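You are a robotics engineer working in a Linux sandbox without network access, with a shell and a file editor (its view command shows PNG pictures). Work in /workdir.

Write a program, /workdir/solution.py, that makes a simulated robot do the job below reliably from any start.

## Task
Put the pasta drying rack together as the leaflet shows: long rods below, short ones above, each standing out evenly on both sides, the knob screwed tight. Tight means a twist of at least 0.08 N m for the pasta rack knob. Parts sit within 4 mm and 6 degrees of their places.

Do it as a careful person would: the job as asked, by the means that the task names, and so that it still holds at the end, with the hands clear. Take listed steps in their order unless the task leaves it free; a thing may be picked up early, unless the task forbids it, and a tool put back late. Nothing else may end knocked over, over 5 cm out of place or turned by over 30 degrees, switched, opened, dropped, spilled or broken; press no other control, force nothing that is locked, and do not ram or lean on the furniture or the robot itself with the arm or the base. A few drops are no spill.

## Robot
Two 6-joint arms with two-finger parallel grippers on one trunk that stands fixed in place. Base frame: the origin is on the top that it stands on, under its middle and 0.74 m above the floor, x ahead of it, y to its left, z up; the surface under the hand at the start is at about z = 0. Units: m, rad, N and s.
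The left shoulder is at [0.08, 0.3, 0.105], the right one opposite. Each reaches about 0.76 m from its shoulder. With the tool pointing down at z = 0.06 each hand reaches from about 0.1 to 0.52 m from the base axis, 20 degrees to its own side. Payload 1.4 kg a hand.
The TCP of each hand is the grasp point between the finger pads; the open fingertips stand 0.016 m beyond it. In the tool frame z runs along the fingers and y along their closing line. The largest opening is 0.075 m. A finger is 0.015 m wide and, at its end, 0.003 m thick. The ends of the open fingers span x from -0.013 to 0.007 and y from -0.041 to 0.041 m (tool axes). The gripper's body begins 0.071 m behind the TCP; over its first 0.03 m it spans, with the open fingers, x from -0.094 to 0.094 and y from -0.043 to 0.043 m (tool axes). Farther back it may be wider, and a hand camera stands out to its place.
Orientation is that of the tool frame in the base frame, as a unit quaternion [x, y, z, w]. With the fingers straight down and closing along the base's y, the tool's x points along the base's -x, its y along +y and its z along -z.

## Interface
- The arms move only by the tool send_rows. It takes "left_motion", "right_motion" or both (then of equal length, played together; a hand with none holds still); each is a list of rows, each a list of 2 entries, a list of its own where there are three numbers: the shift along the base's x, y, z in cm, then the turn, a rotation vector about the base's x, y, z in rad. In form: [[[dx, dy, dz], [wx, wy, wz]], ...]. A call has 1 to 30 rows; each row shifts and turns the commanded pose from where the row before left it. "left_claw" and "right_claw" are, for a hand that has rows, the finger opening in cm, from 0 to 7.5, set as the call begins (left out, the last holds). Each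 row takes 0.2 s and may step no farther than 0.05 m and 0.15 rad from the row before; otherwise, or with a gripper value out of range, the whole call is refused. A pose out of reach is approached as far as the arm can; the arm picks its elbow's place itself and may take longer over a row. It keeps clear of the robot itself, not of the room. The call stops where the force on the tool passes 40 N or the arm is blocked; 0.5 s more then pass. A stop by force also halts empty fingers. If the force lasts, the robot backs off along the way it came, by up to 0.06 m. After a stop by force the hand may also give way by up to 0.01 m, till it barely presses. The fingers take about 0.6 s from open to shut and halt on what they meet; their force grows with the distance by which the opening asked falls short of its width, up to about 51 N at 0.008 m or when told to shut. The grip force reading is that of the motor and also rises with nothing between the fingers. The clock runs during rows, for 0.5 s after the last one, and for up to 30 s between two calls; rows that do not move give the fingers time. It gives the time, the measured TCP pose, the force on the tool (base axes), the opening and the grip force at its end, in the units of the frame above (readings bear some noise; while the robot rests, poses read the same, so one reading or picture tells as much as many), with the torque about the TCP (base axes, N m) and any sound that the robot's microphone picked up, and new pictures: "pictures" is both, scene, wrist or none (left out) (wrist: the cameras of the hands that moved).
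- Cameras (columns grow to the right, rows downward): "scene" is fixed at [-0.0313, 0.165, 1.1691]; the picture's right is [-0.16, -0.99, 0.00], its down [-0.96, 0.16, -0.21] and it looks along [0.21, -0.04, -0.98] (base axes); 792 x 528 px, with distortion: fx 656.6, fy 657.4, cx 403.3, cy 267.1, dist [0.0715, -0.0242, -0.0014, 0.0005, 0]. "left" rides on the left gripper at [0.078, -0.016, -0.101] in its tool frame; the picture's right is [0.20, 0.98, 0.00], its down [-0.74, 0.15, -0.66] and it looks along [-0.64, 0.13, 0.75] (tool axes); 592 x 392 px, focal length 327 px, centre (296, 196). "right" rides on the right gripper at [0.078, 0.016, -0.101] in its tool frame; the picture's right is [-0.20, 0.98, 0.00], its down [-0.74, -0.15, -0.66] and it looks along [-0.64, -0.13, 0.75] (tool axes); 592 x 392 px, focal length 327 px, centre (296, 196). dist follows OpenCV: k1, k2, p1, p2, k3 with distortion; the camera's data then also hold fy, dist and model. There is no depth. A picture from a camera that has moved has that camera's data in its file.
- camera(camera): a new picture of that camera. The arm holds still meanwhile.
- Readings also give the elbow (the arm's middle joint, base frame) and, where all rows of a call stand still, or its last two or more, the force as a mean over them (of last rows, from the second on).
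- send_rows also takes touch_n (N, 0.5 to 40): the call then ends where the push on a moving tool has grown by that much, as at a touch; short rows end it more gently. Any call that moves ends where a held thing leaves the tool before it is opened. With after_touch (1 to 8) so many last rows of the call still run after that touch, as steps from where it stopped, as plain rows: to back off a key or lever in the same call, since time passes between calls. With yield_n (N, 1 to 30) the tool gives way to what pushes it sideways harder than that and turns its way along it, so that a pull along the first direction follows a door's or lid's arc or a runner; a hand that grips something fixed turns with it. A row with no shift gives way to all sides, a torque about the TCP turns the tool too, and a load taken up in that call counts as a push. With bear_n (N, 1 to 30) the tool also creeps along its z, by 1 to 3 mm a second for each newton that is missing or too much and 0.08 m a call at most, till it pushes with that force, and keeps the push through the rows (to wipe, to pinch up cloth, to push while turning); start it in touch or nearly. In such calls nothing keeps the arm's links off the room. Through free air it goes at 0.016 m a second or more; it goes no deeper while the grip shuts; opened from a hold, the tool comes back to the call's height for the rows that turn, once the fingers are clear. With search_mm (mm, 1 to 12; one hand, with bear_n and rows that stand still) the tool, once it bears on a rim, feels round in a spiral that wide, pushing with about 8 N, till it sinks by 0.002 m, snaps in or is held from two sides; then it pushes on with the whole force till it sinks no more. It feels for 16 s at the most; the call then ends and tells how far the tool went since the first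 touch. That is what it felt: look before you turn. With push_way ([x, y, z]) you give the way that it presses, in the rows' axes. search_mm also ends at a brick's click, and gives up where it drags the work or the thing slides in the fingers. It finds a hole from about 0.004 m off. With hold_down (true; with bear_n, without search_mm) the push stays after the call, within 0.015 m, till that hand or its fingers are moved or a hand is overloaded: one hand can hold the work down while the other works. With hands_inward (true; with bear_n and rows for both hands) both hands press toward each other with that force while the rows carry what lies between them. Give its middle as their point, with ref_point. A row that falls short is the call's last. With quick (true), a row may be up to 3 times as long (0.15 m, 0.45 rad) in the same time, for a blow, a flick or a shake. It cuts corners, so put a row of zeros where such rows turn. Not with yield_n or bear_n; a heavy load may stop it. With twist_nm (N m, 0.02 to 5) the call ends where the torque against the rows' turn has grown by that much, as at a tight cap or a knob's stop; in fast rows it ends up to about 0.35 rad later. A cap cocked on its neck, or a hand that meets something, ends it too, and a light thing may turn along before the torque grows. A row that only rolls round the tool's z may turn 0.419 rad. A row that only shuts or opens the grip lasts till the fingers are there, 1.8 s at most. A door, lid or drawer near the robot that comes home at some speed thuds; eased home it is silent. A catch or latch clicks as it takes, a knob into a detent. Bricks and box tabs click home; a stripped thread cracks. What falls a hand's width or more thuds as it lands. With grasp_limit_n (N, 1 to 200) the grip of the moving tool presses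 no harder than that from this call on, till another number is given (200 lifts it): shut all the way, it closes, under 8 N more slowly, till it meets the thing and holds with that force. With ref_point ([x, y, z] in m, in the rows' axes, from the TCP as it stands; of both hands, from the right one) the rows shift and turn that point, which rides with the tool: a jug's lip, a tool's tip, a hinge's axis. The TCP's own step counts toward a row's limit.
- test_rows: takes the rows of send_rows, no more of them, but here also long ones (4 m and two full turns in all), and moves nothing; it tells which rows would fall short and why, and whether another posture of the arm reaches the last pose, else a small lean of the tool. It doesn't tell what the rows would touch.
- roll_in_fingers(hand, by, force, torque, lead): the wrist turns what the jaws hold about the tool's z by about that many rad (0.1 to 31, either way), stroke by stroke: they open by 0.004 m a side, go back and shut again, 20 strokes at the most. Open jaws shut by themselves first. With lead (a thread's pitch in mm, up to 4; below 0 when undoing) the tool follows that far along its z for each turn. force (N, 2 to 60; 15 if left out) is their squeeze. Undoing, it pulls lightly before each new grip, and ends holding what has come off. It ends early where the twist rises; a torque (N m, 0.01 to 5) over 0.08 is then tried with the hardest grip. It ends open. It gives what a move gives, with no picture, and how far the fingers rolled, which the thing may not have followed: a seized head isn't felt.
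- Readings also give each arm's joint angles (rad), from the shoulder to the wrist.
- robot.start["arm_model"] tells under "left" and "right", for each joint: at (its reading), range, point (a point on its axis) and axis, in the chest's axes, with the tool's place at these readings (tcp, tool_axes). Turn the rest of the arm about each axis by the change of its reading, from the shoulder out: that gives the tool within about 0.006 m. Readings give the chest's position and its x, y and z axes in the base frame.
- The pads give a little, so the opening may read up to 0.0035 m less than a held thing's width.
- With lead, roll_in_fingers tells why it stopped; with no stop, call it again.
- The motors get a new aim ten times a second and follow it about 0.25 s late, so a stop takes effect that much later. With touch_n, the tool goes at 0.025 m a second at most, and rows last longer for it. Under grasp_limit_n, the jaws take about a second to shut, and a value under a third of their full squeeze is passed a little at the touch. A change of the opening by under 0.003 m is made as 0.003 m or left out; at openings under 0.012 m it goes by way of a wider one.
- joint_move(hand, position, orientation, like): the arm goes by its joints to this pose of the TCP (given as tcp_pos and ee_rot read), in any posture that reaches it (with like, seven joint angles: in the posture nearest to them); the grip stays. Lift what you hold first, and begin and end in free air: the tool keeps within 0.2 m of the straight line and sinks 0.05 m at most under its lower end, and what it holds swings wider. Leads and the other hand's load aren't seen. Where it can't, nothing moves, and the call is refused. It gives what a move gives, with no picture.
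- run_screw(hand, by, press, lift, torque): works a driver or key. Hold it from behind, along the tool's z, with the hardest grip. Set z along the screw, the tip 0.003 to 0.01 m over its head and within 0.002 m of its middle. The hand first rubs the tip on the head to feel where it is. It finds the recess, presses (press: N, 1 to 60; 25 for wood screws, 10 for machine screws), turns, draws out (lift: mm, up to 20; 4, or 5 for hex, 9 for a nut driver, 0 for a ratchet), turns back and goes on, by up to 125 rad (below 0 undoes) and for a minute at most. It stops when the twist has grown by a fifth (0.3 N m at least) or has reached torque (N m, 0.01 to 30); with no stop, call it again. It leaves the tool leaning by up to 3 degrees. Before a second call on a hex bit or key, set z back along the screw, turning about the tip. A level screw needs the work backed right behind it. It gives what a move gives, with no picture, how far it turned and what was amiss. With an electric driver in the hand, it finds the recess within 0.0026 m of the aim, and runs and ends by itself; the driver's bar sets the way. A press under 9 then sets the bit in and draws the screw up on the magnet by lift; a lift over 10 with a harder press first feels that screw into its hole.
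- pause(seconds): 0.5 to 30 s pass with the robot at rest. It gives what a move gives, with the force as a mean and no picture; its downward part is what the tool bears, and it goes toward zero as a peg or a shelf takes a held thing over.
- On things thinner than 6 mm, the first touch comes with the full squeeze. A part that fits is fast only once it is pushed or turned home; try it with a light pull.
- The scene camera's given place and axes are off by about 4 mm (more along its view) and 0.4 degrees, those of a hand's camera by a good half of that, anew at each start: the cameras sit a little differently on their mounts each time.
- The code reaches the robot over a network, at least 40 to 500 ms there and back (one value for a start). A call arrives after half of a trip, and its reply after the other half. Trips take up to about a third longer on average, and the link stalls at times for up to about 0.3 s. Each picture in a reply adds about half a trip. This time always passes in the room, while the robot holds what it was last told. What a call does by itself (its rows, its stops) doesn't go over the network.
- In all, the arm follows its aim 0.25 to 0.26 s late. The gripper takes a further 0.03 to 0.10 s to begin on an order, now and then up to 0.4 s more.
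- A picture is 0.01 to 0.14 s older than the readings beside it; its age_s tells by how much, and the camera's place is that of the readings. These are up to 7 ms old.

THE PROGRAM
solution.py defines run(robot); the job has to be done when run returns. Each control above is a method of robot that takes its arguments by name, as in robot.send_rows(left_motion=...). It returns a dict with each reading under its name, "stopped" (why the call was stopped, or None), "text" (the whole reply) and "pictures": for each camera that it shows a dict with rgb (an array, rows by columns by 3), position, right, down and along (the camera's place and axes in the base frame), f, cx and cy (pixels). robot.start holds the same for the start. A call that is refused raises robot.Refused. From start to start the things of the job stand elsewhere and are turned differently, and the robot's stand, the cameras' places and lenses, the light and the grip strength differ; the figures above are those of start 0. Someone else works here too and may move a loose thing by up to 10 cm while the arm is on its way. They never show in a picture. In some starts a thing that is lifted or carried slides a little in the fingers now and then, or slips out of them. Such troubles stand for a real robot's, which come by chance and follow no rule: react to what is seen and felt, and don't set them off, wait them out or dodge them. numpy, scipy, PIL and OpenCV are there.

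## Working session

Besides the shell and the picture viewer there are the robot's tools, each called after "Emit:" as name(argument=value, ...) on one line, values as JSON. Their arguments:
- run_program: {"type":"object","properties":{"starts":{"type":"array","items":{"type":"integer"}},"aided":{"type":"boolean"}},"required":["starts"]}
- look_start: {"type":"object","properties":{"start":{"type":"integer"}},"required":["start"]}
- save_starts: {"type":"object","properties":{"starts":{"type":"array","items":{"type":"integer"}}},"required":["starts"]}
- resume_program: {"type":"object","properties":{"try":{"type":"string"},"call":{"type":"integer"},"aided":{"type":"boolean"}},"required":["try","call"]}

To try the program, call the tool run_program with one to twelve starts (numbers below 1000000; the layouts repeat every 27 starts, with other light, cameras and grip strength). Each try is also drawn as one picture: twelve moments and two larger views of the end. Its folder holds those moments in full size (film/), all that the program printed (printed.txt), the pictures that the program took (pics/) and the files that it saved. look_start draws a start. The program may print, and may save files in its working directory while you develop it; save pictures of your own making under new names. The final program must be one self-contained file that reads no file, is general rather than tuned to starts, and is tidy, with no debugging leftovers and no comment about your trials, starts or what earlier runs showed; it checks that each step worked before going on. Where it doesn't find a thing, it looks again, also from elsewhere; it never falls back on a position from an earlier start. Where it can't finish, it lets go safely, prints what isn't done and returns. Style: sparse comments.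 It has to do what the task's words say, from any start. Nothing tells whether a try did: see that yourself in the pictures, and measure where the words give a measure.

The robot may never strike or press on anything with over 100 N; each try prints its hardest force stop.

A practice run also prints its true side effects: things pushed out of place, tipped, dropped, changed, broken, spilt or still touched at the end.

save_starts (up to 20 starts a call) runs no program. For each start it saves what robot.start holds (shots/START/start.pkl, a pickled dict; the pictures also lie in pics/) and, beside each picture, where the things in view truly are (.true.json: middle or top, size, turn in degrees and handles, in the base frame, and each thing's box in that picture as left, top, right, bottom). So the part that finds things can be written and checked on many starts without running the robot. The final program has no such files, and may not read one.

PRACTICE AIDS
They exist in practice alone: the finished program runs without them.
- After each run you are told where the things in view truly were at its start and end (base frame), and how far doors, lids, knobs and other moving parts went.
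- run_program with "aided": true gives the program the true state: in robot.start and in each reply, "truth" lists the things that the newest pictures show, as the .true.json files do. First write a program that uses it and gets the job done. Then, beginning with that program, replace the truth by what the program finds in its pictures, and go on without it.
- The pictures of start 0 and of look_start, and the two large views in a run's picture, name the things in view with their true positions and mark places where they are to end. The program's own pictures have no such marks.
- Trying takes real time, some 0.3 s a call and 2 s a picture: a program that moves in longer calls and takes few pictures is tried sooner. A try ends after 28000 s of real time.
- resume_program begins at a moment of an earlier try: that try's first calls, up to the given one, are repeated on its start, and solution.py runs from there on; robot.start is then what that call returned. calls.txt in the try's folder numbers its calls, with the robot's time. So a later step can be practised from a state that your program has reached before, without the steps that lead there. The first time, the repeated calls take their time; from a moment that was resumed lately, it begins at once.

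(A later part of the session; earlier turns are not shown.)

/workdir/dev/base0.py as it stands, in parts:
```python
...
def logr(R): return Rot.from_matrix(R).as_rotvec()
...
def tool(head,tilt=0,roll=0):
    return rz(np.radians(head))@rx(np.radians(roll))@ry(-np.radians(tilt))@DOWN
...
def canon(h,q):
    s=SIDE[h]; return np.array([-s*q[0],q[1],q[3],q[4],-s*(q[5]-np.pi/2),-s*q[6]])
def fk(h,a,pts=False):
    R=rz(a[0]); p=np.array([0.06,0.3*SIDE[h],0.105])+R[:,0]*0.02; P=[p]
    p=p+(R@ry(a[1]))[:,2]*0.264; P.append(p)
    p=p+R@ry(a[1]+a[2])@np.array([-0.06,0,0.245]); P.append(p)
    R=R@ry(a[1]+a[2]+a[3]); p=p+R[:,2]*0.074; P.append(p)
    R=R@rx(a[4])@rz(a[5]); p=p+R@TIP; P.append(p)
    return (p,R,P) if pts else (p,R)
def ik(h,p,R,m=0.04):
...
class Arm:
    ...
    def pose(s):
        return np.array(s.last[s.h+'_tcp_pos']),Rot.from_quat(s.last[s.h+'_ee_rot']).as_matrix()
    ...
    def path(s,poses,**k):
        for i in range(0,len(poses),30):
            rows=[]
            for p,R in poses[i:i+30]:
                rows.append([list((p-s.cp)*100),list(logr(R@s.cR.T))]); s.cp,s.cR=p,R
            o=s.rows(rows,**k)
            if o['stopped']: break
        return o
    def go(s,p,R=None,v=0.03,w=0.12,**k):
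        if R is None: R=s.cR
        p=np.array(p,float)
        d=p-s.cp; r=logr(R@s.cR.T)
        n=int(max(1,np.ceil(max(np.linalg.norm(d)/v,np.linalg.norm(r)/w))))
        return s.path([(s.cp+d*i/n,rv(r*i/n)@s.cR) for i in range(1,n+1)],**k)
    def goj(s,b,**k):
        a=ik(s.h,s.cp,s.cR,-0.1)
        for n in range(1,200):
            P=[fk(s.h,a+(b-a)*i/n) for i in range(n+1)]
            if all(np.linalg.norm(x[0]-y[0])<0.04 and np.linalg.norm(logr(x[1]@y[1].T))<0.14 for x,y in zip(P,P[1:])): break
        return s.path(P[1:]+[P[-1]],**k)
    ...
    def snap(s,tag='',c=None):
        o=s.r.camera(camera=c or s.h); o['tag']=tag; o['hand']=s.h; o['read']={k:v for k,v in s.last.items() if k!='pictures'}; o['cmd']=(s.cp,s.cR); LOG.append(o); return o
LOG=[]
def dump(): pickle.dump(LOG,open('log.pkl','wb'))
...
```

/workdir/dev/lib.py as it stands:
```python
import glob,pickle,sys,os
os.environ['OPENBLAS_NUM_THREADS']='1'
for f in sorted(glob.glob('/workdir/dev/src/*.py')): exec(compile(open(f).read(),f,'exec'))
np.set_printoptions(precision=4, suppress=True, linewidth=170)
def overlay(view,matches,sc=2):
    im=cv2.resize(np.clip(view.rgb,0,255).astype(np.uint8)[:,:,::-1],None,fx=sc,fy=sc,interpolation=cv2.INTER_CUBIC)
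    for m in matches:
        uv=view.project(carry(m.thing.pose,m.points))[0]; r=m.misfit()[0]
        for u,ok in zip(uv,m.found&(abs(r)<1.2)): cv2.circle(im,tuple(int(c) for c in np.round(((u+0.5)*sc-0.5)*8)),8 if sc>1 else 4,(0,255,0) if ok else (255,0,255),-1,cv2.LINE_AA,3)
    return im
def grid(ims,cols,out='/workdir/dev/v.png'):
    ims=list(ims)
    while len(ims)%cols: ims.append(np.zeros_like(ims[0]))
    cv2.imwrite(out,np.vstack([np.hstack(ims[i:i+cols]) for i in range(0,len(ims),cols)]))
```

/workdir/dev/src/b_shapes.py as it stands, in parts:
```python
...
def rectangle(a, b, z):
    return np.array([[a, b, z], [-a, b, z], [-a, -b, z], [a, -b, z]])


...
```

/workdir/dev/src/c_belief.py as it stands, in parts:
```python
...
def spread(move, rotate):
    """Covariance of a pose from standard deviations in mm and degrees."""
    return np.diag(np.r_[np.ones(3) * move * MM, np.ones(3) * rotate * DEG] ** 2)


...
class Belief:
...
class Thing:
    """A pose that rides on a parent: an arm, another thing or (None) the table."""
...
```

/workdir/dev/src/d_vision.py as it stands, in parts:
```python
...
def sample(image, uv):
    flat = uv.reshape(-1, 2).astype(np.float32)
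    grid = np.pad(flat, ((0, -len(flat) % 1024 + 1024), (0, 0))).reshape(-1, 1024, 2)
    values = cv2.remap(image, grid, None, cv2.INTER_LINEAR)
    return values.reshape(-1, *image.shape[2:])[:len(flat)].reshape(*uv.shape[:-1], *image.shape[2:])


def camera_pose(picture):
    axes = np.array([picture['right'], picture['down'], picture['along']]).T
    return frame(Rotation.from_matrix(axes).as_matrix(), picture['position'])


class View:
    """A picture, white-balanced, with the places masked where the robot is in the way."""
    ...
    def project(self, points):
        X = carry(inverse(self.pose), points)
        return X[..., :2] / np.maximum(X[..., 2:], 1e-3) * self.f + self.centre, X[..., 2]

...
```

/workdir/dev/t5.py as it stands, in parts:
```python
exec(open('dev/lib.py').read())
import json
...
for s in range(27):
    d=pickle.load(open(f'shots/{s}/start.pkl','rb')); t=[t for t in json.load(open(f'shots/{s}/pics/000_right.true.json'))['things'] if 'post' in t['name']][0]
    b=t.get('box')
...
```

View /workdir/dev/v.png

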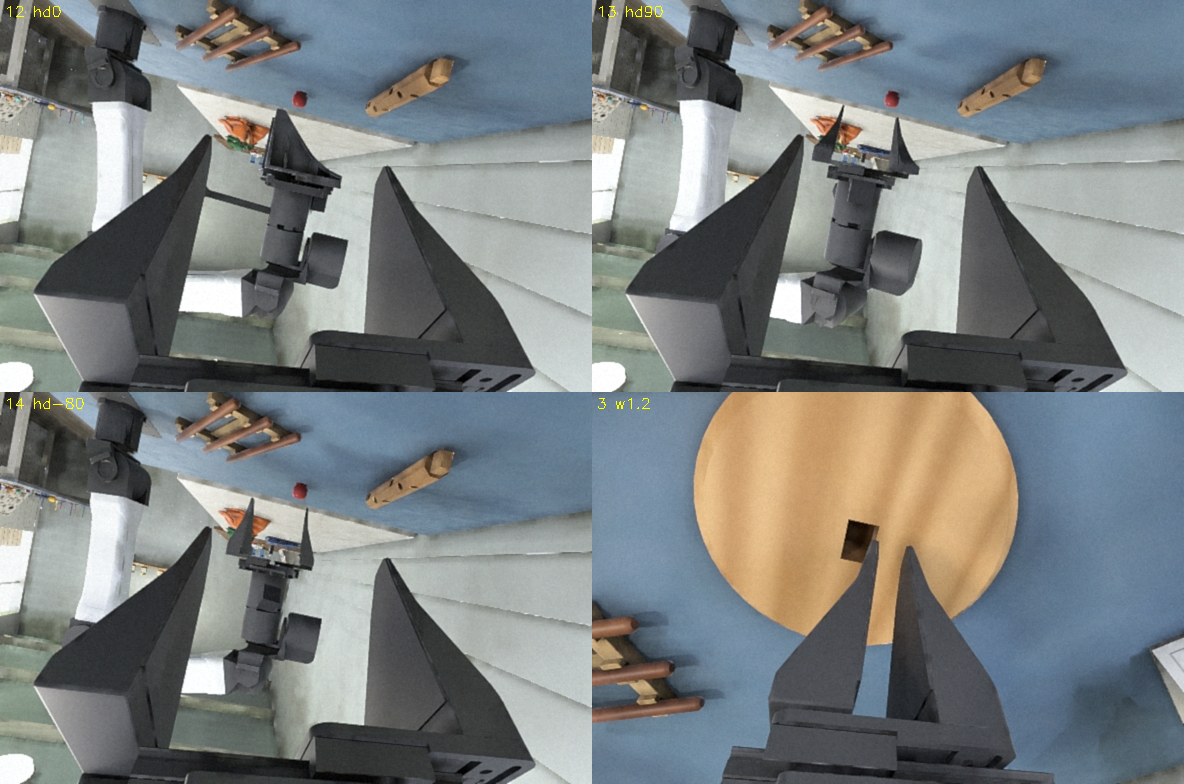

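View /workdir/runs/007_start21/film.png

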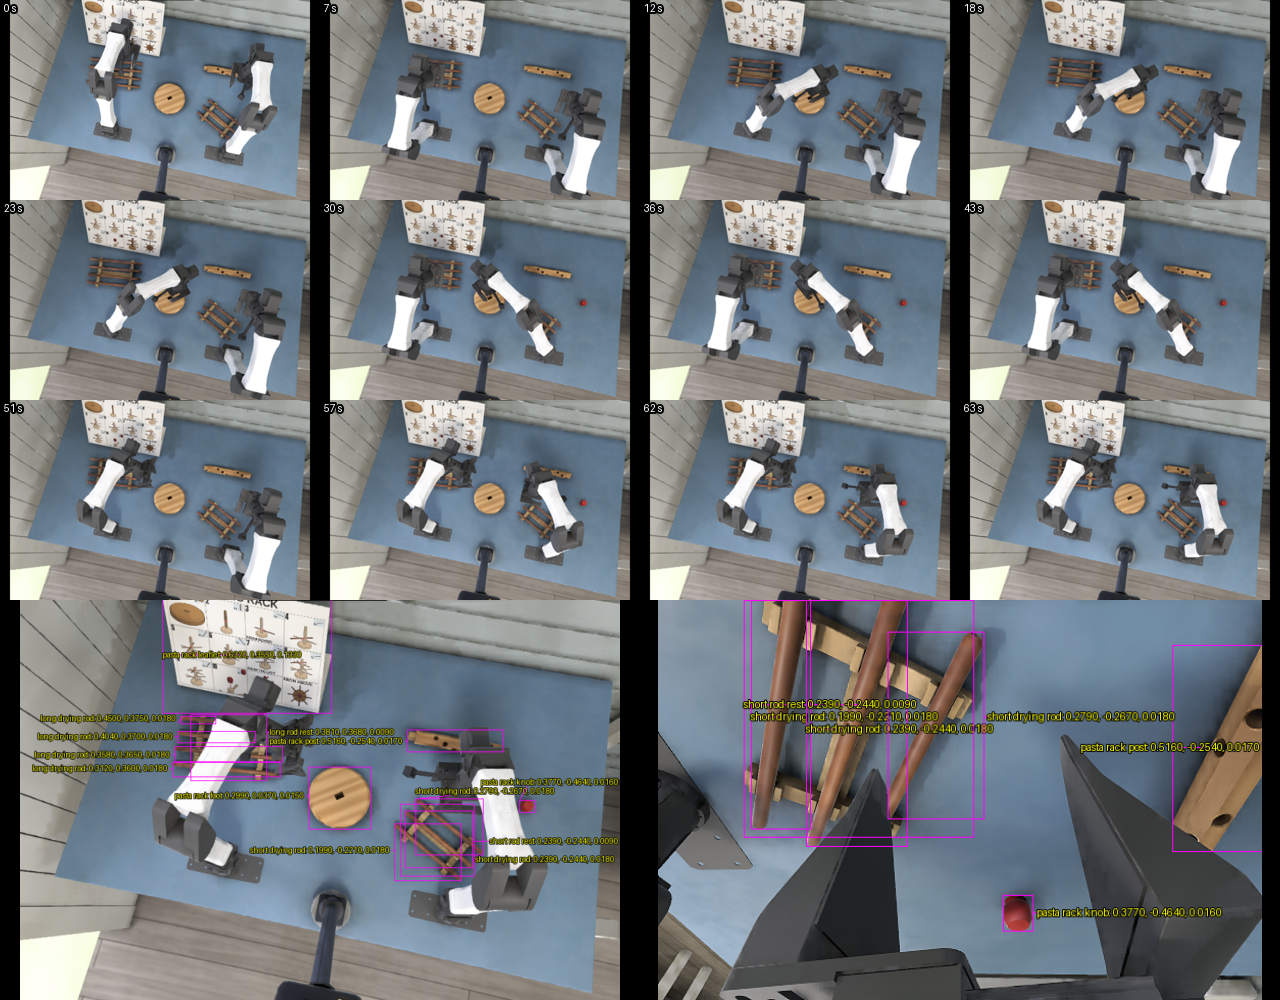

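```bash
cd /workdir && cat dev/base0.py > solution.py && cat >> solution.py <<'E'
def run(robot):
    import time
    L=Arm(robot,'left'); R=Arm(robot,'right')
    park=np.array([0,-0.5,1.7,1.3,0,0])
    for A in (L,R): A.go(A.cp+[-0.08,0,0.03]); A.goj(park)
    data=[]; t0=time.time()
    for A,p,hd in ((L,[0.3,0.1,0.15],-60),(R,[0.33,-0.05,0.22],70)):
        q0=ik(A.h,np.array(p),tool(hd,25)); A.goj(q0)
        def rec(tag): data.append((A.h,tag,A.last['time_s'],ik(A.h,A.cp,A.cR,-1),ik(A.h,*A.pose(),-1),canon(A.h,A.last[A.h+'_joint angles']),A.last[A.h+'_contact_force'],A.last[A.h+'_torque']))
        rec('go')
        for s in (1,2,5,10): A.last=robot.pause(seconds=s); rec('pause')
        sc=np.array([1,1,1,1.5,1.5,1.5])*1e-3
        for d in list(range(3,25,3))+list(range(21,-25,-3))+list(range(-21,1,3)):
            A.path([fk(A.h,q0+sc*d)]); rec('ramp')
        for sg in (1,-1):
            A.goj(q0+0.06*sg); A.goj(q0); rec('back')
            A.path([fk(A.h,q0+sc*a*(-1)**i) for i,a in enumerate(np.linspace(12,0,10)) for _ in (0,1)]); rec('dither')
        A.goj(park)
    print(time.time()-t0,len(data))
    pickle.dump(data,open('data.pkl','wb'))
E
```

```text
(no output)
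```

Emit:
run_program(starts=[21,20], aided=true)

```text
start 21: the program ran to its end; ended at 150 s after 92 calls; force stops 0; side effects: none; picture: runs/008_start21/film.png
truly, at the start (base frame, m): pasta rack foot middle [0.299, 0.037, 0.015], turned 127.0 degrees; pasta rack post middle [0.516, -0.254, 0.017], turned -129.0 degrees; long drying rod middle [0.312, 0.36, 0.018], turned -84.0 degrees; long drying rod middle [0.358, 0.365, 0.018], turned -84.0 degrees; long drying rod middle [0.404, 0.37, 0.018], turned -84.0 degrees; long drying rod middle [0.45, 0.375, 0.018], turned -84.0 degrees; short drying rod middle [0.199, -0.221, 0.018], turned -120.0 degrees; short drying rod middle [0.239, -0.244, 0.018], turned -120.0 degrees; short drying rod middle [0.279, -0.267, 0.018], turned -120.0 degrees; pasta rack knob middle [0.377, -0.464, 0.016], turned 132.0 degrees; long rod rest middle [0.381, 0.368, 0.009], turned -84.0 degrees; short rod rest middle [0.239, -0.244, 0.009], turned -120.0 degrees; pasta rack leaflet middle [0.632, 0.355, 0.133], turned -90.0 degrees
truly, at the end (base frame, m): pasta rack foot middle [0.299, 0.037, 0.015], turned 127.0 degrees; pasta rack post middle [0.516, -0.254, 0.017], turned -129.0 degrees; long drying rod middle [0.312, 0.36, 0.018], turned -84.0 degrees; long drying rod middle [0.358, 0.365, 0.018], turned -84.0 degrees; long drying rod middle [0.404, 0.37, 0.018], turned -84.0 degrees; long drying rod middle [0.45, 0.375, 0.018], turned -84.0 degrees; short drying rod middle [0.199, -0.221, 0.018], turned -120.0 degrees; short drying rod middle [0.239, -0.244, 0.018], turned -120.0 degrees; short drying rod middle [0.279, -0.267, 0.018], turned -120.0 degrees; pasta rack knob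 middle [0.377, -0.464, 0.016], turned 132.0 degrees; short rod rest middle [0.239, -0.244, 0.009], turned -120.0 degrees; long rod rest middle [0.381, 0.368, 0.009], turned -84.0 degrees; pasta rack leaflet middle [0.632, 0.355, 0.133], turned -90.0 degrees
114.9370710849762 82

start 20: the program ran to its end; ended at 147 s after 92 calls; force stops 0; side effects: none; picture: runs/008_start20/film.png
truly, at the start (base frame, m): pasta rack foot middle [0.321, 0.056, 0.015], turned 172.0 degrees; pasta rack post middle [0.547, -0.185, 0.017], turned -136.0 degrees; long drying rod middle [0.218, 0.358, 0.018], turned -69.0 degrees; long drying rod middle [0.261, 0.374, 0.018], turned -69.0 degrees; long drying rod middle [0.304, 0.391, 0.018], turned -69.0 degrees; long drying rod middle [0.347, 0.407, 0.018], turned -69.0 degrees; short drying rod middle [0.32, -0.253, 0.018], turned -71.0 degrees; short drying rod middle [0.364, -0.238, 0.018], turned -71.0 degrees; short drying rod middle [0.408, -0.223, 0.018], turned -71.0 degrees; pasta rack knob middle [0.334, -0.403, 0.016], turned -128.0 degrees; short rod rest middle [0.364, -0.238, 0.009], turned -71.0 degrees; long rod rest middle [0.282, 0.382, 0.009], turned -69.0 degrees; pasta rack leaflet middle [0.644, 0.35, 0.133], turned -97.0 degrees
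truly, at the end (base frame, m): pasta rack foot middle [0.321, 0.056, 0.015], turned 172.0 degrees; pasta rack post middle [0.547, -0.185, 0.017], turned -136.0 degrees; long drying rod middle [0.218, 0.358, 0.018], turned -69.0 degrees; long drying rod middle [0.261, 0.374, 0.018], turned -69.0 degrees; long drying rod middle [0.304, 0.391, 0.018], turned -69.0 degrees; long drying rod middle [0.347, 0.407, 0.018], turned -69.0 degrees; short drying rod middle [0.32, -0.253, 0.018], turned -71.0 degrees; short drying rod middle [0.364, -0.238, 0.018], turned -71.0 degrees; short drying rod middle [0.408, -0.223, 0.018], turned -71.0 degrees; pasta rack knob middle [0.334, -0.403, 0.016], turned -128.0 degrees; long rod rest middle [0.282, 0.382, 0.009], turned -69.0 degrees; short rod rest middle [0.364, -0.238, 0.009], turned -71.0 degrees; pasta rack leaflet middle [0.644, 0.35, 0.133], turned -97.0 degrees
121.11427903175354 82
```

```bash
cd /workdir && ls -la --time-style=full-iso runs/008_start2*/data.pkl && python -c "
import pickle,numpy as np
np.set_printoptions(precision=1,suppress=True,linewidth=170)
for r in ('21','20'):
    d=pickle.load(open(f'runs/008_start{r}/data.pkl','rb'))
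    for i,(h,tag,t,c,q,j,F,T) in enumerate(d):
        if tag=='go': q0=c
        if (r=='21' and h=='left') or tag!='ramp' or i%41 in (12,28,36): print(r,h[0],tag,t,'cmd',round((c-q0)[0]*1e3),'q',(q-q0)*1e3,'err',(q-c)*1e3,F,T)
"
```

```text
-rw-r--r-- 1 agent agent 25881 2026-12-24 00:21:26.880772937 +0000 runs/008_start20/data.pkl
-rw-r--r-- 1 agent agent 25881 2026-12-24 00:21:20.244816852 +0000 runs/008_start21/data.pkl
21 l go 9.1 cmd 0 q [ 3.4 -8.9 -7.5  7.7 -6.7 -7.6] err [ 3.4 -8.9 -7.5  7.7 -6.7 -7.6] [0.0, 1.1, 0.1] [0.03, -0.03, 0.04]
21 l pause 10.8 cmd 0 q [ 3.4 -8.9 -7.1  7.3 -6.7 -7.6] err [ 3.4 -8.9 -7.1  7.3 -6.7 -7.6] [-0.6, 1.1, 0.7] [0.02, -0.01, 0.07]
21 l pause 13.5 cmd 0 q [ 3.4 -8.9 -6.7  6.9 -6.7 -7.6] err [ 3.4 -8.9 -6.7  6.9 -6.7 -7.6] [-0.5, 1.2, -0.6] [0.04, -0.01, 0.04]
21 l pause 19.3 cmd 0 q [ 2.9 -9.1 -5.3  5.7 -6.9 -8. ] err [ 2.9 -9.1 -5.3  5.7 -6.9 -8. ] [-0.6, 0.4, 1.0] [-0.03, 0.0, 0.05]
21 l pause 30.0 cmd 0 q [ 2.6 -7.7 -4.3  5.1 -6.7 -8.3] err [ 2.6 -7.7 -4.3  5.1 -6.7 -8.3] [0.2, -0.2, -0.4] [0.03, -0.01, 0.05]
21 l ramp 30.9 cmd 3 q [ 5.9 -1.2 -5.3  8.3 -1.   0.9] err [ 2.9 -4.2 -8.3  3.8 -5.5 -3.6] [-0.5, 0.2, -0.9] [0.04, -0.02, -0.01]
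21 l ramp 31.9 cmd 6 q [ 6.3 -1.3 -4.2  7.6 -3.4 -1. ] err [  0.3  -7.3 -10.2  -1.4 -12.4 -10. ] [0.1, -0.7, 0.7] [0.01, -0.05, 0.03]
21 l ramp 32.8 cmd 9 q [ 9.2 -1.7  3.4  6.   7.9  7.4] err [  0.2 -10.7  -5.6  -7.5  -5.6  -6.1] [-0.3, 1.0, 0.0] [0.03, 0.02, -0.01]
21 l ramp 33.8 cmd 12 q [11.   2.5  6.   9.8 10.1 10.5] err [-1.  -9.5 -6.  -8.2 -7.9 -7.5] [-0.2, -0.3, 0.1] [-0.01, -0.05, 0.05]
21 l ramp 34.7 cmd 15 q [10.3  8.2  5.  13.6 11.6 13.9] err [ -4.7  -6.8 -10.   -8.9 -10.9  -8.6] [0.3, -0.6, 1.0] [0.01, -0.01, 0.03]
21 l ramp 35.6 cmd 18 q [12.1  7.6 10.9 14.7 11.2 16.3] err [ -5.9 -10.4  -7.1 -12.3 -15.8 -10.7] [0.4, -0.7, 0.4] [0.0, -0.04, 0.05]
21 l ramp 36.6 cmd 21 q [16.1 13.4 10.8 21.  20.4 21.4] err [ -4.9  -7.6 -10.2 -10.5 -11.1 -10.1] [0.5, -1.0, 1.4] [0.0, 0.01, 0.01]
21 l ramp 37.5 cmd 24 q [17.8 13.  20.3 23.  23.1 28.9] err [ -6.2 -11.   -3.7 -13.  -12.9  -7.1] [-1.6, 0.2, -0.9] [0.03, -0.11, 0.02]
21 l ramp 38.5 cmd 21 q [19.1 18.  18.1 28.5 22.2 28.4] err [-1.9 -3.  -2.9 -3.  -9.3 -3.1] [-0.6, 1.1, 0.1] [0.03, -0.02, 0.01]
21 l ramp 39.5 cmd 18 q [19.1 18.  17.7 28.9 22.2 28.4] err [ 1.1 -0.  -0.3  1.9 -4.8  1.4] [-1.3, 0.7, -0.9] [-0.02, -0.05, 0.01]
21 l ramp 40.4 cmd 15 q [17.3 17.3 17.4 25.7 21.6 29.1] err [ 2.3  2.3  2.4  3.2 -0.9  6.6] [-1.3, 0.9, -1.6] [-0.02, -0.01, -0.01]
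21 l ramp 41.4 cmd 12 q [13.7 17.3 17.2 24.9 19.6 21.2] err [1.7 5.3 5.2 6.9 1.6 3.2] [-0.1, 0.1, -0.5] [-0.01, 0.05, -0.05]
21 l ramp 42.4 cmd 9 q [13.5 18.8 14.5 23.7 19.  19.1] err [ 4.5  9.8  5.5 10.2  5.5  5.6] [-1.0, 0.8, -2.1] [-0.02, 0.03, 0.0]
21 l ramp 43.4 cmd 6 q [ 7.7 16.  15.8 20.5 13.9 11. ] err [ 1.7 10.   9.8 11.5  4.9  2. ] [0.9, 0.6, -1.5] [-0.02, 0.0, 0.02]
21 l ramp 44.3 cmd 3 q [ 7.8 17.2 10.8 19.8 15.   8.7] err [ 4.8 14.2  7.8 15.3 10.5  4.2] [-0.3, 0.6, -2.5] [0.01, 0.03, -0.01]
21 l ramp 45.2 cmd 0 q [ 3.4 13.1  9.3 12.6  9.8  3.5] err [ 3.4 13.1  9.3 12.6  9.8  3.5] [-0.2, 1.4, -1.4] [0.0, 0.05, -0.02]
21 l ramp 46.2 cmd -3 q [ 0.8 12.   2.8  7.8  7.2  1.3] err [ 3.8 15.   5.8 12.3 11.7  5.8] [-0.1, 0.9, -1.1] [-0.01, 0.0, -0.02]
21 l ramp 47.1 cmd -6 q [-1.5  6.7  2.2 -0.4  1.8 -3. ] err [ 4.5 12.7  8.2  8.6 10.8  6. ] [0.4, -0.6, -0.9] [0.05, 0.05, 0.01]
21 l ramp 48.1 cmd -9 q [-4.4  2.5 -0.4 -5.9 -2.6 -4. ] err [ 4.6 11.5  8.6  7.6 10.9  9.5] [0.4, 1.2, -0.4] [-0.01, 0.02, -0.04]
21 l ramp 49.0 cmd -12 q [-6.   3.  -9.6 -7.5 -5.2 -7.6] err [ 6.  15.   2.4 10.5 12.8 10.4] [0.6, 0.6, -0.6] [-0.03, 0.05, 0.01]
21 l ramp 50.0 cmd -15 q [ -9.   -0.2  -8.1 -10.   -8.7  -9.2] err [ 6.  14.8  6.9 12.5 13.8 13.3] [0.4, 0.0, -0.7] [-0.03, 0.02, -0.05]
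21 l ramp 51.0 cmd -18 q [-12.2  -6.3 -10.4 -18.7 -13.7 -17.9] err [ 5.8 11.7  7.6  8.3 13.3  9.1] [-0.6, 0.4, -1.5] [0.02, -0.01, -0.03]
21 l ramp 51.9 cmd -21 q [-15.5  -9.3 -10.1 -26.8 -17.6 -24.7] err [ 5.5 11.7 10.9  4.7 13.9  6.8] [1.9, -0.1, 0.7] [0.04, 0.06, -0.04]
21 l ramp 52.9 cmd -24 q [-16.1  -9.  -10.6 -28.5 -18.9 -28. ] err [ 7.9 15.  13.4  7.5 17.1  8. ] [0.9, -0.1, -0.2] [0.0, 0.01, -0.01]
21 l ramp 53.8 cmd -21 q [-15.1  -8.5 -15.1 -24.5 -18.4 -27.1] err [ 5.9 12.5  5.9  7.  13.1  4.4] [-0.7, 1.4, -1.6] [-0.01, -0.06, 0.02]
21 l ramp 54.8 cmd -18 q [-16.   -8.7 -14.5 -24.8 -21.1 -29.2] err [ 2.   9.3  3.5  2.2  5.9 -2.2] [-0.6, 1.2, -1.2] [-0.01, -0.04, 0.01]
21 l ramp 55.7 cmd -15 q [-18.9 -10.5 -12.5 -27.  -24.6 -31.3] err [-3.9  4.5  2.5 -4.5 -2.1 -8.8] [-0.6, -0.2, -0.6] [-0.03, 0.01, -0.01]
21 l ramp 56.7 cmd -12 q [-13.1 -10.3 -11.7 -27.  -21.7 -24.4] err [-1.1  1.7  0.3 -9.  -3.7 -6.4] [1.4, -1.0, 0.1] [-0.03, -0.02, 0.01]
21 l ramp 57.6 cmd -9 q [-12.6 -10.5 -10.9 -23.7 -20.1 -21.2] err [ -3.6  -1.5  -1.9 -10.2  -6.6  -7.7] [-0.2, -0.1, -0.2] [0.0, 0.0, 0.03]
21 l ramp 58.6 cmd -6 q [ -9.9  -9.1 -12.  -19.8 -16.  -17.3] err [ -3.9  -3.1  -6.  -10.8  -7.   -8.3] [-0.1, -0.7, 1.1] [0.01, -0.03, 0.04]
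21 l ramp 59.5 cmd -3 q [ -8.3  -9.1  -9.1 -16.2 -14.  -13.9] err [ -5.3  -6.1  -6.1 -11.7  -9.5  -9.4] [0.5, -0.2, 1.2] [-0.01, 0.01, 0.05]
21 l ramp 60.5 cmd 0 q [ -3.9  -6.4  -8.6 -10.4 -10.7  -8.7] err [ -3.9  -6.4  -8.6 -10.4 -10.7  -8.7] [-0.4, 0.0, 2.3] [0.02, -0.03, 0.03]
21 l back 63.2 cmd 0 q [ 3.9  8.8 19.3  4.9  9.   1.1] err [ 3.9  8.8 19.3  4.9  9.   1.1] [-0.3, -0.1, -0.3] [0.0, 0.02, -0.02]
21 l dither 67.9 cmd 0 q [4.2 4.6 3.9 0.3 6.3 2.9] err [4.2 4.6 3.9 0.3 6.3 2.9] [-0.2, 0.2, -1.2] [0.02, 0.01, 0.01]
21 l back 70.6 cmd 0 q [ -5.1 -11.6  -7.5 -11.7  -8.1 -11.8] err [ -5.1 -11.6  -7.5 -11.7  -8.1 -11.8] [-0.9, -0.5, 1.0] [0.01, -0.05, 0.03]
21 l dither 75.4 cmd 0 q [ 1.4 -1.5  4.2 -2.1  4.5  2.5] err [ 1.4 -1.5  4.2 -2.1  4.5  2.5] [0.7, 0.8, -0.8] [0.0, 0.02, -0.01]
21 r go 80.7 cmd 0 q [ -8.  -16.9  11.7  -7.2   7.3   5.8] err [ -8.  -16.9  11.7  -7.2   7.3   5.8] [-1.2, -2.2, -2.4] [0.06, -0.03, 0.01]
21 r pause 82.4 cmd 0 q [ -7.7 -16.5  10.7  -6.8   7.4   6. ] err [ -7.7 -16.5  10.7  -6.8   7.4   6. ] [-1.1, -1.6, -1.6] [-0.02, -0.04, -0.01]
21 r pause 85.2 cmd 0 q [ -7.5 -16.1   9.9  -6.1   6.9   3.5] err [ -7.5 -16.1   9.9  -6.1   6.9   3.5] [-0.4, -1.6, -2.5] [0.01, -0.03, -0.03]
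21 r pause 90.9 cmd 0 q [ -6.  -15.6   7.9  -5.    7.5   4.9] err [ -6.  -15.6   7.9  -5.    7.5   4.9] [-1.1, -2.1, -1.9] [0.0, -0.02, -0.05]
21 r pause 101.7 cmd 0 q [ -5.8 -13.8   5.   -3.7   5.4   3.8] err [ -5.8 -13.8   5.   -3.7   5.4   3.8] [-1.3, -1.8, -1.7] [0.01, -0.01, -0.06]
21 r ramp 109.2 cmd 24 q [19.8 16.3 18.4 27.9 28.7 30.9] err [-4.2 -7.7 -5.6 -8.1 -7.3 -5.1] [-0.2, -0.5, -0.2] [0.03, 0.03, -0.01]
21 r ramp 124.4 cmd -24 q [-17.5 -10.1 -16.5 -23.9 -24.8 -25.8] err [ 6.5 13.9  7.5 12.1 11.2 10.2] [0.5, 1.2, 0.1] [-0.01, 0.0, -0.03]
21 r ramp 131.9 cmd 0 q [ -2.8  -8.7   0.7 -11.1  -8.4   2.4] err [ -2.8  -8.7   0.7 -11.1  -8.4   2.4] [-0.1, -1.6, -1.0] [0.03, 0.02, -0.02]
21 r back 134.6 cmd 0 q [ 8.5 18.9  4.  14.8 13.3  5.4] err [ 8.5 18.9  4.  14.8 13.3  5.4] [-1.5, 0.2, -0.2] [-0.04, -0.01, -0.03]
21 r dither 139.4 cmd 0 q [ 1.9  4.8 -1.3  3.2  2.5  2.1] err [ 1.9  4.8 -1.3  3.2  2.5  2.1] [-0.8, -0.7, -1.7] [0.0, 0.01, 0.0]
21 r back 142.1 cmd 0 q [ -7.3 -19.    6.5 -19.2 -10.6 -10. ] err [ -7.3 -19.    6.5 -19.2 -10.6 -10. ] [1.2, -0.5, 0.8] [0.01, -0.01, 0.05]
21 r dither 146.8 cmd 0 q [-0.8 -2.4  1.6 -0.8 -4.6 -3.5] err [-0.8 -2.4  1.6 -0.8 -4.6 -3.5] [-0.5, -0.9, -0.6] [0.0, 0.01, 0.0]
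20 l go 8.9 cmd 0 q [  3.1 -10.   -3.    2.8 -11.3  -8.8] err [  3.1 -10.   -3.    2.8 -11.3  -8.8] [0.3, -0.3, 0.6] [0.02, 0.04, 0.06]
20 l pause 10.6 cmd 0 q [  3.1 -10.1  -2.6   2.4 -11.3  -8.8] err [  3.1 -10.1  -2.6   2.4 -11.3  -8.8] [0.4, 0.2, 0.9] [-0.01, -0.03, 0.04]
20 l pause 13.3 cmd 0 q [  3.   -8.5  -3.8   4.2 -10.7  -7.1] err [  3.   -8.5  -3.8   4.2 -10.7  -7.1] [0.0, 1.2, 0.7] [0.04, 0.01, 0.0]
20 l pause 19.0 cmd 0 q [ 3.  -9.2 -3.   3.8 -8.8 -7.5] err [ 3.  -9.2 -3.   3.8 -8.8 -7.5] [-0.5, 1.0, 0.6] [0.04, 0.02, 0.04]
20 l pause 29.7 cmd 0 q [  1.3  -7.7  -2.9   4.3 -11.1  -8.6] err [  1.3  -7.7  -2.9   4.3 -11.1  -8.6] [-0.3, 0.1, 0.8] [0.05, 0.04, 0.02]
20 l ramp 37.1 cmd 24 q [21.8 14.2 19.2 26.8 29.2 33.3] err [-2.2 -9.8 -4.8 -9.2 -6.8 -2.7] [0.4, -0.2, 1.2] [-0.01, -0.02, 0.02]
20 l ramp 51.8 cmd -24 q [-20.9 -12.1 -14.9 -26.4 -26.5 -25.8] err [ 3.1 11.9  9.1  9.6  9.5 10.2] [0.8, -0.9, 0.3] [0.04, 0.05, -0.01]
20 l ramp 59.2 cmd 0 q [ -3.8  -9.3  -3.6 -10.6  -7.5  -4.7] err [ -3.8  -9.3  -3.6 -10.6  -7.5  -4.7] [1.4, -1.4, 1.5] [0.06, 0.03, -0.02]
20 l back 61.8 cmd 0 q [ 3.3 10.  10.   7.5  7.1  6. ] err [ 3.3 10.  10.   7.5  7.1  6. ] [0.1, 0.8, -1.3] [-0.01, 0.02, -0.04]
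20 l dither 66.5 cmd 0 q [1.  0.7 5.8 2.1 3.1 0.3] err [1.  0.7 5.8 2.1 3.1 0.3] [-0.1, -0.1, 0.8] [0.0, 0.04, -0.01]
20 l back 69.1 cmd 0 q [ 1.  -9.4 -8.3 -8.1 -2.3 -2.9] err [ 1.  -9.4 -8.3 -8.1 -2.3 -2.9] [0.1, -0.3, 1.1] [-0.01, -0.04, 0.03]
20 l dither 73.9 cmd 0 q [1.6 2.4 2.6 0.2 1.4 3.8] err [1.6 2.4 2.6 0.2 1.4 3.8] [-0.8, 0.0, -0.4] [0.02, -0.03, -0.02]
20 r go 79.1 cmd 0 q [-2.2 -9.8  9.2 -2.7  8.   8.8] err [-2.2 -9.8  9.2 -2.7  8.   8.8] [-1.1, -1.5, -2.0] [0.01, 0.0, -0.01]
20 r pause 80.8 cmd 0 q [-1.8 -9.1  7.8 -1.7  7.9  7.4] err [-1.8 -9.1  7.8 -1.7  7.9  7.4] [-1.5, -1.6, -1.1] [0.01, 0.0, -0.03]
20 r pause 83.5 cmd 0 q [-1.8 -8.5  7.1 -1.6  7.9  7.5] err [-1.8 -8.5  7.1 -1.6  7.9  7.5] [-1.8, -1.2, -0.9] [-0.01, -0.02, -0.05]
20 r pause 89.2 cmd 0 q [-0.9 -7.7  5.2 -0.7  8.2  8.3] err [-0.9 -7.7  5.2 -0.7  8.2  8.3] [-1.2, -0.9, -1.9] [-0.03, 0.03, -0.01]
20 r pause 99.9 cmd 0 q [-0.2 -5.4  1.5  0.8  7.9  6.2] err [-0.2 -5.4  1.5  0.8  7.9  6.2] [-0.5, -0.2, -0.7] [-0.01, -0.02, -0.05]
20 r ramp 107.7 cmd 24 q [20.5 10.6 27.9 22.1 30.8 30.3] err [ -3.5 -13.4   3.9 -13.9  -5.2  -5.7] [-1.1, -1.7, -1.4] [0.06, -0.03, -0.01]
20 r ramp 122.3 cmd -24 q [-18.1  -8.3 -19.2 -26.6 -27.9 -31.1] err [ 5.9 15.7  4.8  9.4  8.1  4.9] [-0.9, 0.3, -0.1] [-0.03, 0.04, 0.0]
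20 r ramp 129.8 cmd 0 q [-2.1 -5.9 -4.7 -5.6 -5.3 -2.4] err [-2.1 -5.9 -4.7 -5.6 -5.3 -2.4] [-1.2, -1.4, -2.3] [0.02, -0.03, 0.09]
20 r back 132.4 cmd 0 q [ 6.5  5.  23.   3.  10.3  9. ] err [ 6.5  5.  23.   3.  10.3  9. ] [0.5, -0.5, -0.6] [-0.02, 0.01, 0.02]
20 r dither 137.1 cmd 0 q [0.8 4.6 1.6 0.4 2.3 2.8] err [0.8 4.6 1.6 0.4 2.3 2.8] [-0.4, -0.7, -0.7] [0.01, 0.03, 0.01]
20 r back 139.8 cmd 0 q [ -5.9 -18.8  -0.  -11.6 -11.6  -5.7] err [ -5.9 -18.8  -0.  -11.6 -11.6  -5.7] [0.6, -0.4, 0.2] [0.04, -0.03, 0.0]
20 r dither 144.5 cmd 0 q [ 0.   1.4  2.6  2.2 -1.8  2.9] err [ 0.   1.4  2.6  2.2 -1.8  2.9] [0.0, 0.0, -1.3] [0.0, 0.0, 0.0]
```

```bash
cd /workdir && python -c "
exec(open('dev/base0.py').read())
np.set_printoptions(precision=1,suppress=True,linewidth=170)
for r in ('21','20'):
    d=pickle.load(open(f'runs/008_start{r}/data.pkl','rb'))
    for i,(h,tag,t,c,q,j,F,T) in enumerate(d):
        if tag=='go': q0=c
        if (r=='21' and h=='left' and i<28) or tag in('back','dither'): print(r,h[0],tag,'cmd',round((c-q0)[0]*1e3),'j',(j-q0)*1e3,'pose-fk(j) mm',(fk(h,q)[0]-fk(h,j)[0])*1e3,'mrad',logr(fk(h,q)[1]@fk(h,j)[1].T)*1e3, 'pos',(fk(h,q)[0]-fk(h,q0)[0])*1e3)
"
```

```text
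21 l go cmd 0 j [ 3.8 -9.4 -8.   7.1 -7.3 -7.1] pose-fk(j) mm [-0.3 -0.  -0.3] mrad [ 0.4  1.9 -0.2] pos [0.6 1.9 4.4]
21 l pause cmd 0 j [ 3.8 -9.4 -8.   7.1 -7.3 -7.1] pose-fk(j) mm [-0.3 -0.  -0.4] mrad [ 0.4  1.9 -0.2] pos [0.6 1.9 4.3]
21 l pause cmd 0 j [ 3.8 -8.4 -8.   7.1 -7.3 -7.1] pose-fk(j) mm [-0.4 -0.  -0.2] mrad [-0.2  1.1 -0.2] pos [0.6 1.9 4.2]
21 l pause cmd 0 j [ 3.8 -8.4 -6.   7.1 -5.3 -7.1] pose-fk(j) mm [ 0.1 -0.1  0.1] mrad [ 0.  -1.6  0.6] pos [0.5 1.8 3.9]
21 l pause cmd 0 j [ 3.8 -8.4 -6.   7.1 -5.3 -7.1] pose-fk(j) mm [-0.  -0.2 -0.6] mrad [1.  0.1 0.4] pos [0.4 1.7 3.2]
21 l ramp cmd 3 j [ 4.8 -1.4 -4.   7.1 -2.3 -0.1] pose-fk(j) mm [0.1 0.1 0.3] mrad [-0.7  0.5 -0.3] pos [0.6 2.1 1.5]
21 l ramp cmd 6 j [ 6.8 -1.4 -4.   7.1 -2.3 -0.1] pose-fk(j) mm [-0.1  0.  -0. ] mrad [0.8 0.2 0.7] pos [0.8 2.5 1.2]
21 l ramp cmd 9 j [8.8 0.6 3.  7.1 8.7 8.9] pose-fk(j) mm [0.2 0.1 0.6] mrad [-1.6 -2.3  2. ] pos [-0.5  2.7 -0.8]
21 l ramp cmd 12 j [ 9.8  4.6  5.  11.1  9.7 10.9] pose-fk(j) mm [0.2 0.2 0.4] mrad [-1.8 -1.5  1.4] pos [-1.3  3.7 -3. ]
21 l ramp cmd 15 j [ 9.8  7.6  5.  14.1  9.7 13.9] pose-fk(j) mm [ 0.  -0.2 -0.1] mrad [-1.4  1.1 -0.1] pos [-1.8  3.7 -4.5]
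21 l ramp cmd 18 j [13.8  9.6 10.  14.1 13.7 17.9] pose-fk(j) mm [-0.5  0.2  0.2] mrad [ 1.3 -1.2  0.7] pos [-2.6  5.2 -6.2]
21 l ramp cmd 21 j [16.8 12.6 12.  20.1 21.7 22.9] pose-fk(j) mm [ 0.  -0.1  0.1] mrad [0.9 0.2 1.2] pos [-3.6  5.8 -8. ]
21 l ramp cmd 24 j [16.8 14.6 19.  23.1 21.7 27.9] pose-fk(j) mm [-0.2  0.3  0.1] mrad [-1.2  0.1 -0.4] pos [ -5.4   7.6 -10.8]
21 l ramp cmd 21 j [18.8 18.6 19.  27.1 21.7 29.9] pose-fk(j) mm [-0.2  0.1  0.4] mrad [-0.7  0.7  1.5] pos [ -5.6   8.4 -11.8]
21 l ramp cmd 18 j [18.8 18.6 19.  28.1 21.7 29.9] pose-fk(j) mm [ 0.  -0.1  0.5] mrad [-1.3 -0.1  1.5] pos [ -5.6   8.4 -11.7]
21 l ramp cmd 15 j [16.8 18.6 17.  25.1 21.7 27.9] pose-fk(j) mm [-0.1  0.3  0.2] mrad [ 0.1 -0.7 -0.5] pos [ -5.2   7.6 -11.3]
21 l ramp cmd 12 j [13.8 18.6 17.  25.1 18.7 20.9] pose-fk(j) mm [-0.1 -0.1  0.4] mrad [-1.4 -0.6 -0.7] pos [ -5.8   6.7 -11.2]
21 l ramp cmd 9 j [13.8 18.6 17.  23.1 20.7 20.9] pose-fk(j) mm [ 0.4 -0.2  0.6] mrad [-0.  -1.6  1.9] pos [ -5.1   6.1 -10.8]
21 l ramp cmd 6 j [ 8.8 18.6 13.  21.1 14.7 11.9] pose-fk(j) mm [-0.6  0.2 -0.1] mrad [ 0.2 -0.4  0. ] pos [ -5.7   5.  -10.3]
21 l ramp cmd 3 j [ 8.8 16.6 12.  18.1 14.7  8.9] pose-fk(j) mm [-0.3 -0.2  0.1] mrad [ 0.3  1.1 -1. ] pos [-4.8  4.  -9.1]
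21 l ramp cmd 0 j [ 3.8 14.6  8.  13.1  9.7  4.9] pose-fk(j) mm [-0.3  0.   0.1] mrad [-0.7  0.   1. ] pos [-3.8  2.4 -7.2]
21 l ramp cmd -3 j [-0.2 12.6  3.   7.1  6.7 -0.1] pose-fk(j) mm [0.1 0.3 0.2] mrad [-0.2 -0.3 -0.4] pos [-2.1  0.5 -4.7]
21 l ramp cmd -6 j [-2.2  5.6  3.   0.1  2.7 -2.1] pose-fk(j) mm [ 0.4  0.1 -0.1] mrad [ 0.3 -0.3  1.8] pos [-0.7 -0.6 -2.6]
21 l ramp cmd -9 j [-3.2  2.6 -1.  -6.9 -2.3 -3.1] pose-fk(j) mm [-0.5 -0.  -0.2] mrad [ 0.9  1.4 -0.3] pos [ 0.5 -1.8 -0.3]
21 l ramp cmd -12 j [-7.2  0.6 -8.  -9.9 -5.3 -9.1] pose-fk(j) mm [ 0.2  0.4 -0.3] mrad [ 2.2  2.1 -0.2] pos [ 2.2 -3.4  2.5]
21 l ramp cmd -15 j [-10.2   0.6  -9.   -9.9 -11.3 -10.1] pose-fk(j) mm [-0.2  0.1  0. ] mrad [-1.7  1.1 -0.7] pos [ 2.  -3.8  3.1]
21 l ramp cmd -18 j [-12.2  -6.4  -9.  -18.9 -14.3 -17.1] pose-fk(j) mm [ 0.1 -0.3  0.4] mrad [-1.3 -0.1  0.5] pos [ 3.3 -5.5  6.1]
21 l ramp cmd -21 j [-16.2  -8.4 -13.  -23.9 -18.3 -26.1] pose-fk(j) mm [ 0.1  0.1 -0.5] mrad [-0.7 -0.7 -0.8] pos [ 4.1 -7.   7.4]
21 l back cmd 0 j [ 3.8  9.6 19.   6.1  8.7  1.9] pose-fk(j) mm [ 0.1 -0.2  0.2] mrad [-1.4 -0.8  0.7] pos [-4.2  2.9 -8.6]
21 l dither cmd 0 j [ 3.8  4.6  5.  -0.9  4.7  1.9] pose-fk(j) mm [-0.1 -0.1  0.3] mrad [-0.9  0.7 -1.1] pos [-0.3  0.7 -2.5]
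21 l back cmd 0 j [ -5.2 -11.4  -8.  -13.9  -9.3 -12.1] pose-fk(j) mm [-0.6  0.3 -0.2] mrad [ 0.7  2.5 -0.7] pos [ 2.4 -2.8  6.4]
21 l dither cmd 0 j [ 1.8 -1.4  3.  -0.9  2.7  1.9] pose-fk(j) mm [-0.3 -0.3 -0.3] mrad [-1.3  0.8 -1.7] pos [-0.5  0.1 -0.7]
21 r back cmd 0 j [ 9.8 18.5  4.1 16.2 14.1  6.4] pose-fk(j) mm [ 0.6 -0.  -0. ] mrad [ 1.1 -0.8 -0. ] pos [-2.4 -0.6 -8.6]
21 r dither cmd 0 j [2.8 2.5 0.1 2.2 2.1 1.4] pose-fk(j) mm [ 0.4 -0.2 -0.4] mrad [-1.4  1.5 -1.7] pos [-0.3  0.2 -1.5]
21 r back cmd 0 j [ -6.2 -18.5   4.1 -16.8  -9.9 -10.6] pose-fk(j) mm [ 0.3 -0.1 -0.4] mrad [ 0.9  0.3 -1.3] pos [2.1 0.1 6. ]
21 r dither cmd 0 j [ 0.8 -2.5  4.1 -2.8 -2.9 -1.6] pose-fk(j) mm [ 0.2 -0.3  0.6] mrad [ 1.2 -0.1  0.7] pos [-0.4  0.1  0.5]
20 l back cmd 0 j [ 4.8  9.6 10.   7.1  8.7  6.9] pose-fk(j) mm [-0.2 -0.1 -0.2] mrad [ 1.5  0.1 -0. ] pos [-2.7  2.2 -6.3]
20 l dither cmd 0 j [1.8 2.6 5.  2.1 2.7 1.9] pose-fk(j) mm [-0.5 -0.1  0.3] mrad [-1.3  0.   0.5] pos [-1.5  0.9 -2.1]
20 l back cmd 0 j [-0.2 -9.4 -8.  -7.9 -4.3 -3.1] pose-fk(j) mm [ 0.1 -0.   0.1] mrad [-1.7  0.8  0.2] pos [ 2.9 -1.5  5.8]
20 l dither cmd 0 j [1.8 2.6 3.  0.1 1.7 3.9] pose-fk(j) mm [ 0.  -0.   0.2] mrad [-0.1 -0.4  0.1] pos [-0.1  0.6 -1.5]
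20 r back cmd 0 j [ 5.8  6.5 21.1  4.2  9.1 10.4] pose-fk(j) mm [-0.1 -0.1  0. ] mrad [-0.6 -1.8  1.5] pos [-3.5 -1.7 -8.6]
20 r dither cmd 0 j [0.8 4.5 2.1 0.2 0.1 1.4] pose-fk(j) mm [ 0.2 -0.2  0.1] mrad [-1.2 -1.  -2. ] pos [ 0.1  0.1 -2.1]
20 r back cmd 0 j [ -4.2 -20.5   2.1 -11.8  -9.9  -5.6] pose-fk(j) mm [0.6 0.1 0.1] mrad [ 1.4  0.7 -0.9] pos [0.8 0.1 7.4]
20 r dither cmd 0 j [ 0.8  0.5  2.1  2.2 -0.9  3.4] pose-fk(j) mm [ 0.1 -0.1 -0.4] mrad [-0.3  1.4  0.1] pos [-0.9 -0.2 -1.3]
```

```bash
cd /workdir && cat > dev/t6.py <<'E'
exec(open('dev/lib.py').read())
import json
ims=[]
for s in range(27):
    d=pickle.load(open(f'shots/{s}/start.pkl','rb')); pic=d['pictures']['scene']
    B=Belief(); cam=Thing(B,'scene'); cam.put(camera_pose(pic),spread(4,.4)); v=View(pic,cam)
    g=np.mgrid[0.95:-0.2:-0.006,1.0:-1.0:-0.0065,0:1][...,0].transpose(1,2,0)
    im=np.clip(sample(v.rgb,v.project(g)[0]),0,255).astype(np.uint8)[:,:,::-1].copy()
    px=lambda x,y:(int((1-y)/0.0065),int((0.95-x)/0.006))
    cv2.rectangle(im,px(0.7,0.6),px(0,-0.6),(0,255,0),1); cv2.putText(im,str(s),(3,15),0,0.5,(0,0,255),2)
    ims.append(im)
grid(ims,5)
E
python dev/t6.py; python -c "
exec(open('dev/base0.py').read())
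D=sum([pickle.load(open(f'runs/008_start{r}/data.pkl','rb')) for r in ('21','20')],[])
E=[];TA=[]
for h,tag,t,c,q,j,F,T in D:
    J=np.array([np.r_[(fk(h,q+1e-5*e)[0]-fk(h,q)[0]),logr(fk(h,q+1e-5*e)[1]@fk(h,q)[1].T)]/1e-5 for e in np.eye(6)])
    TA.append(J@np.r_[F,T]); E.append((q+j)/2-c)
E=np.array(E);TA=np.array(TA)
for i in range(6): p=np.polyfit(E[:,i],TA[:,i],1); print(i,p,np.std(TA[:,i]-np.polyval(p,E[:,i])))
"
```

```text
0 [15.8092  0.0046] 0.1738824882244769
1 [12.3111  0.057 ] 0.27870584366284923
2 [25.2986  0.0133] 0.45469307298332906
3 [5.1207 0.0241] 0.31529439594937003
4 [-1.0698 -0.0073] 0.09149223779228084
5 [ 3.3698 -0.0007] 0.040655741500789655
```

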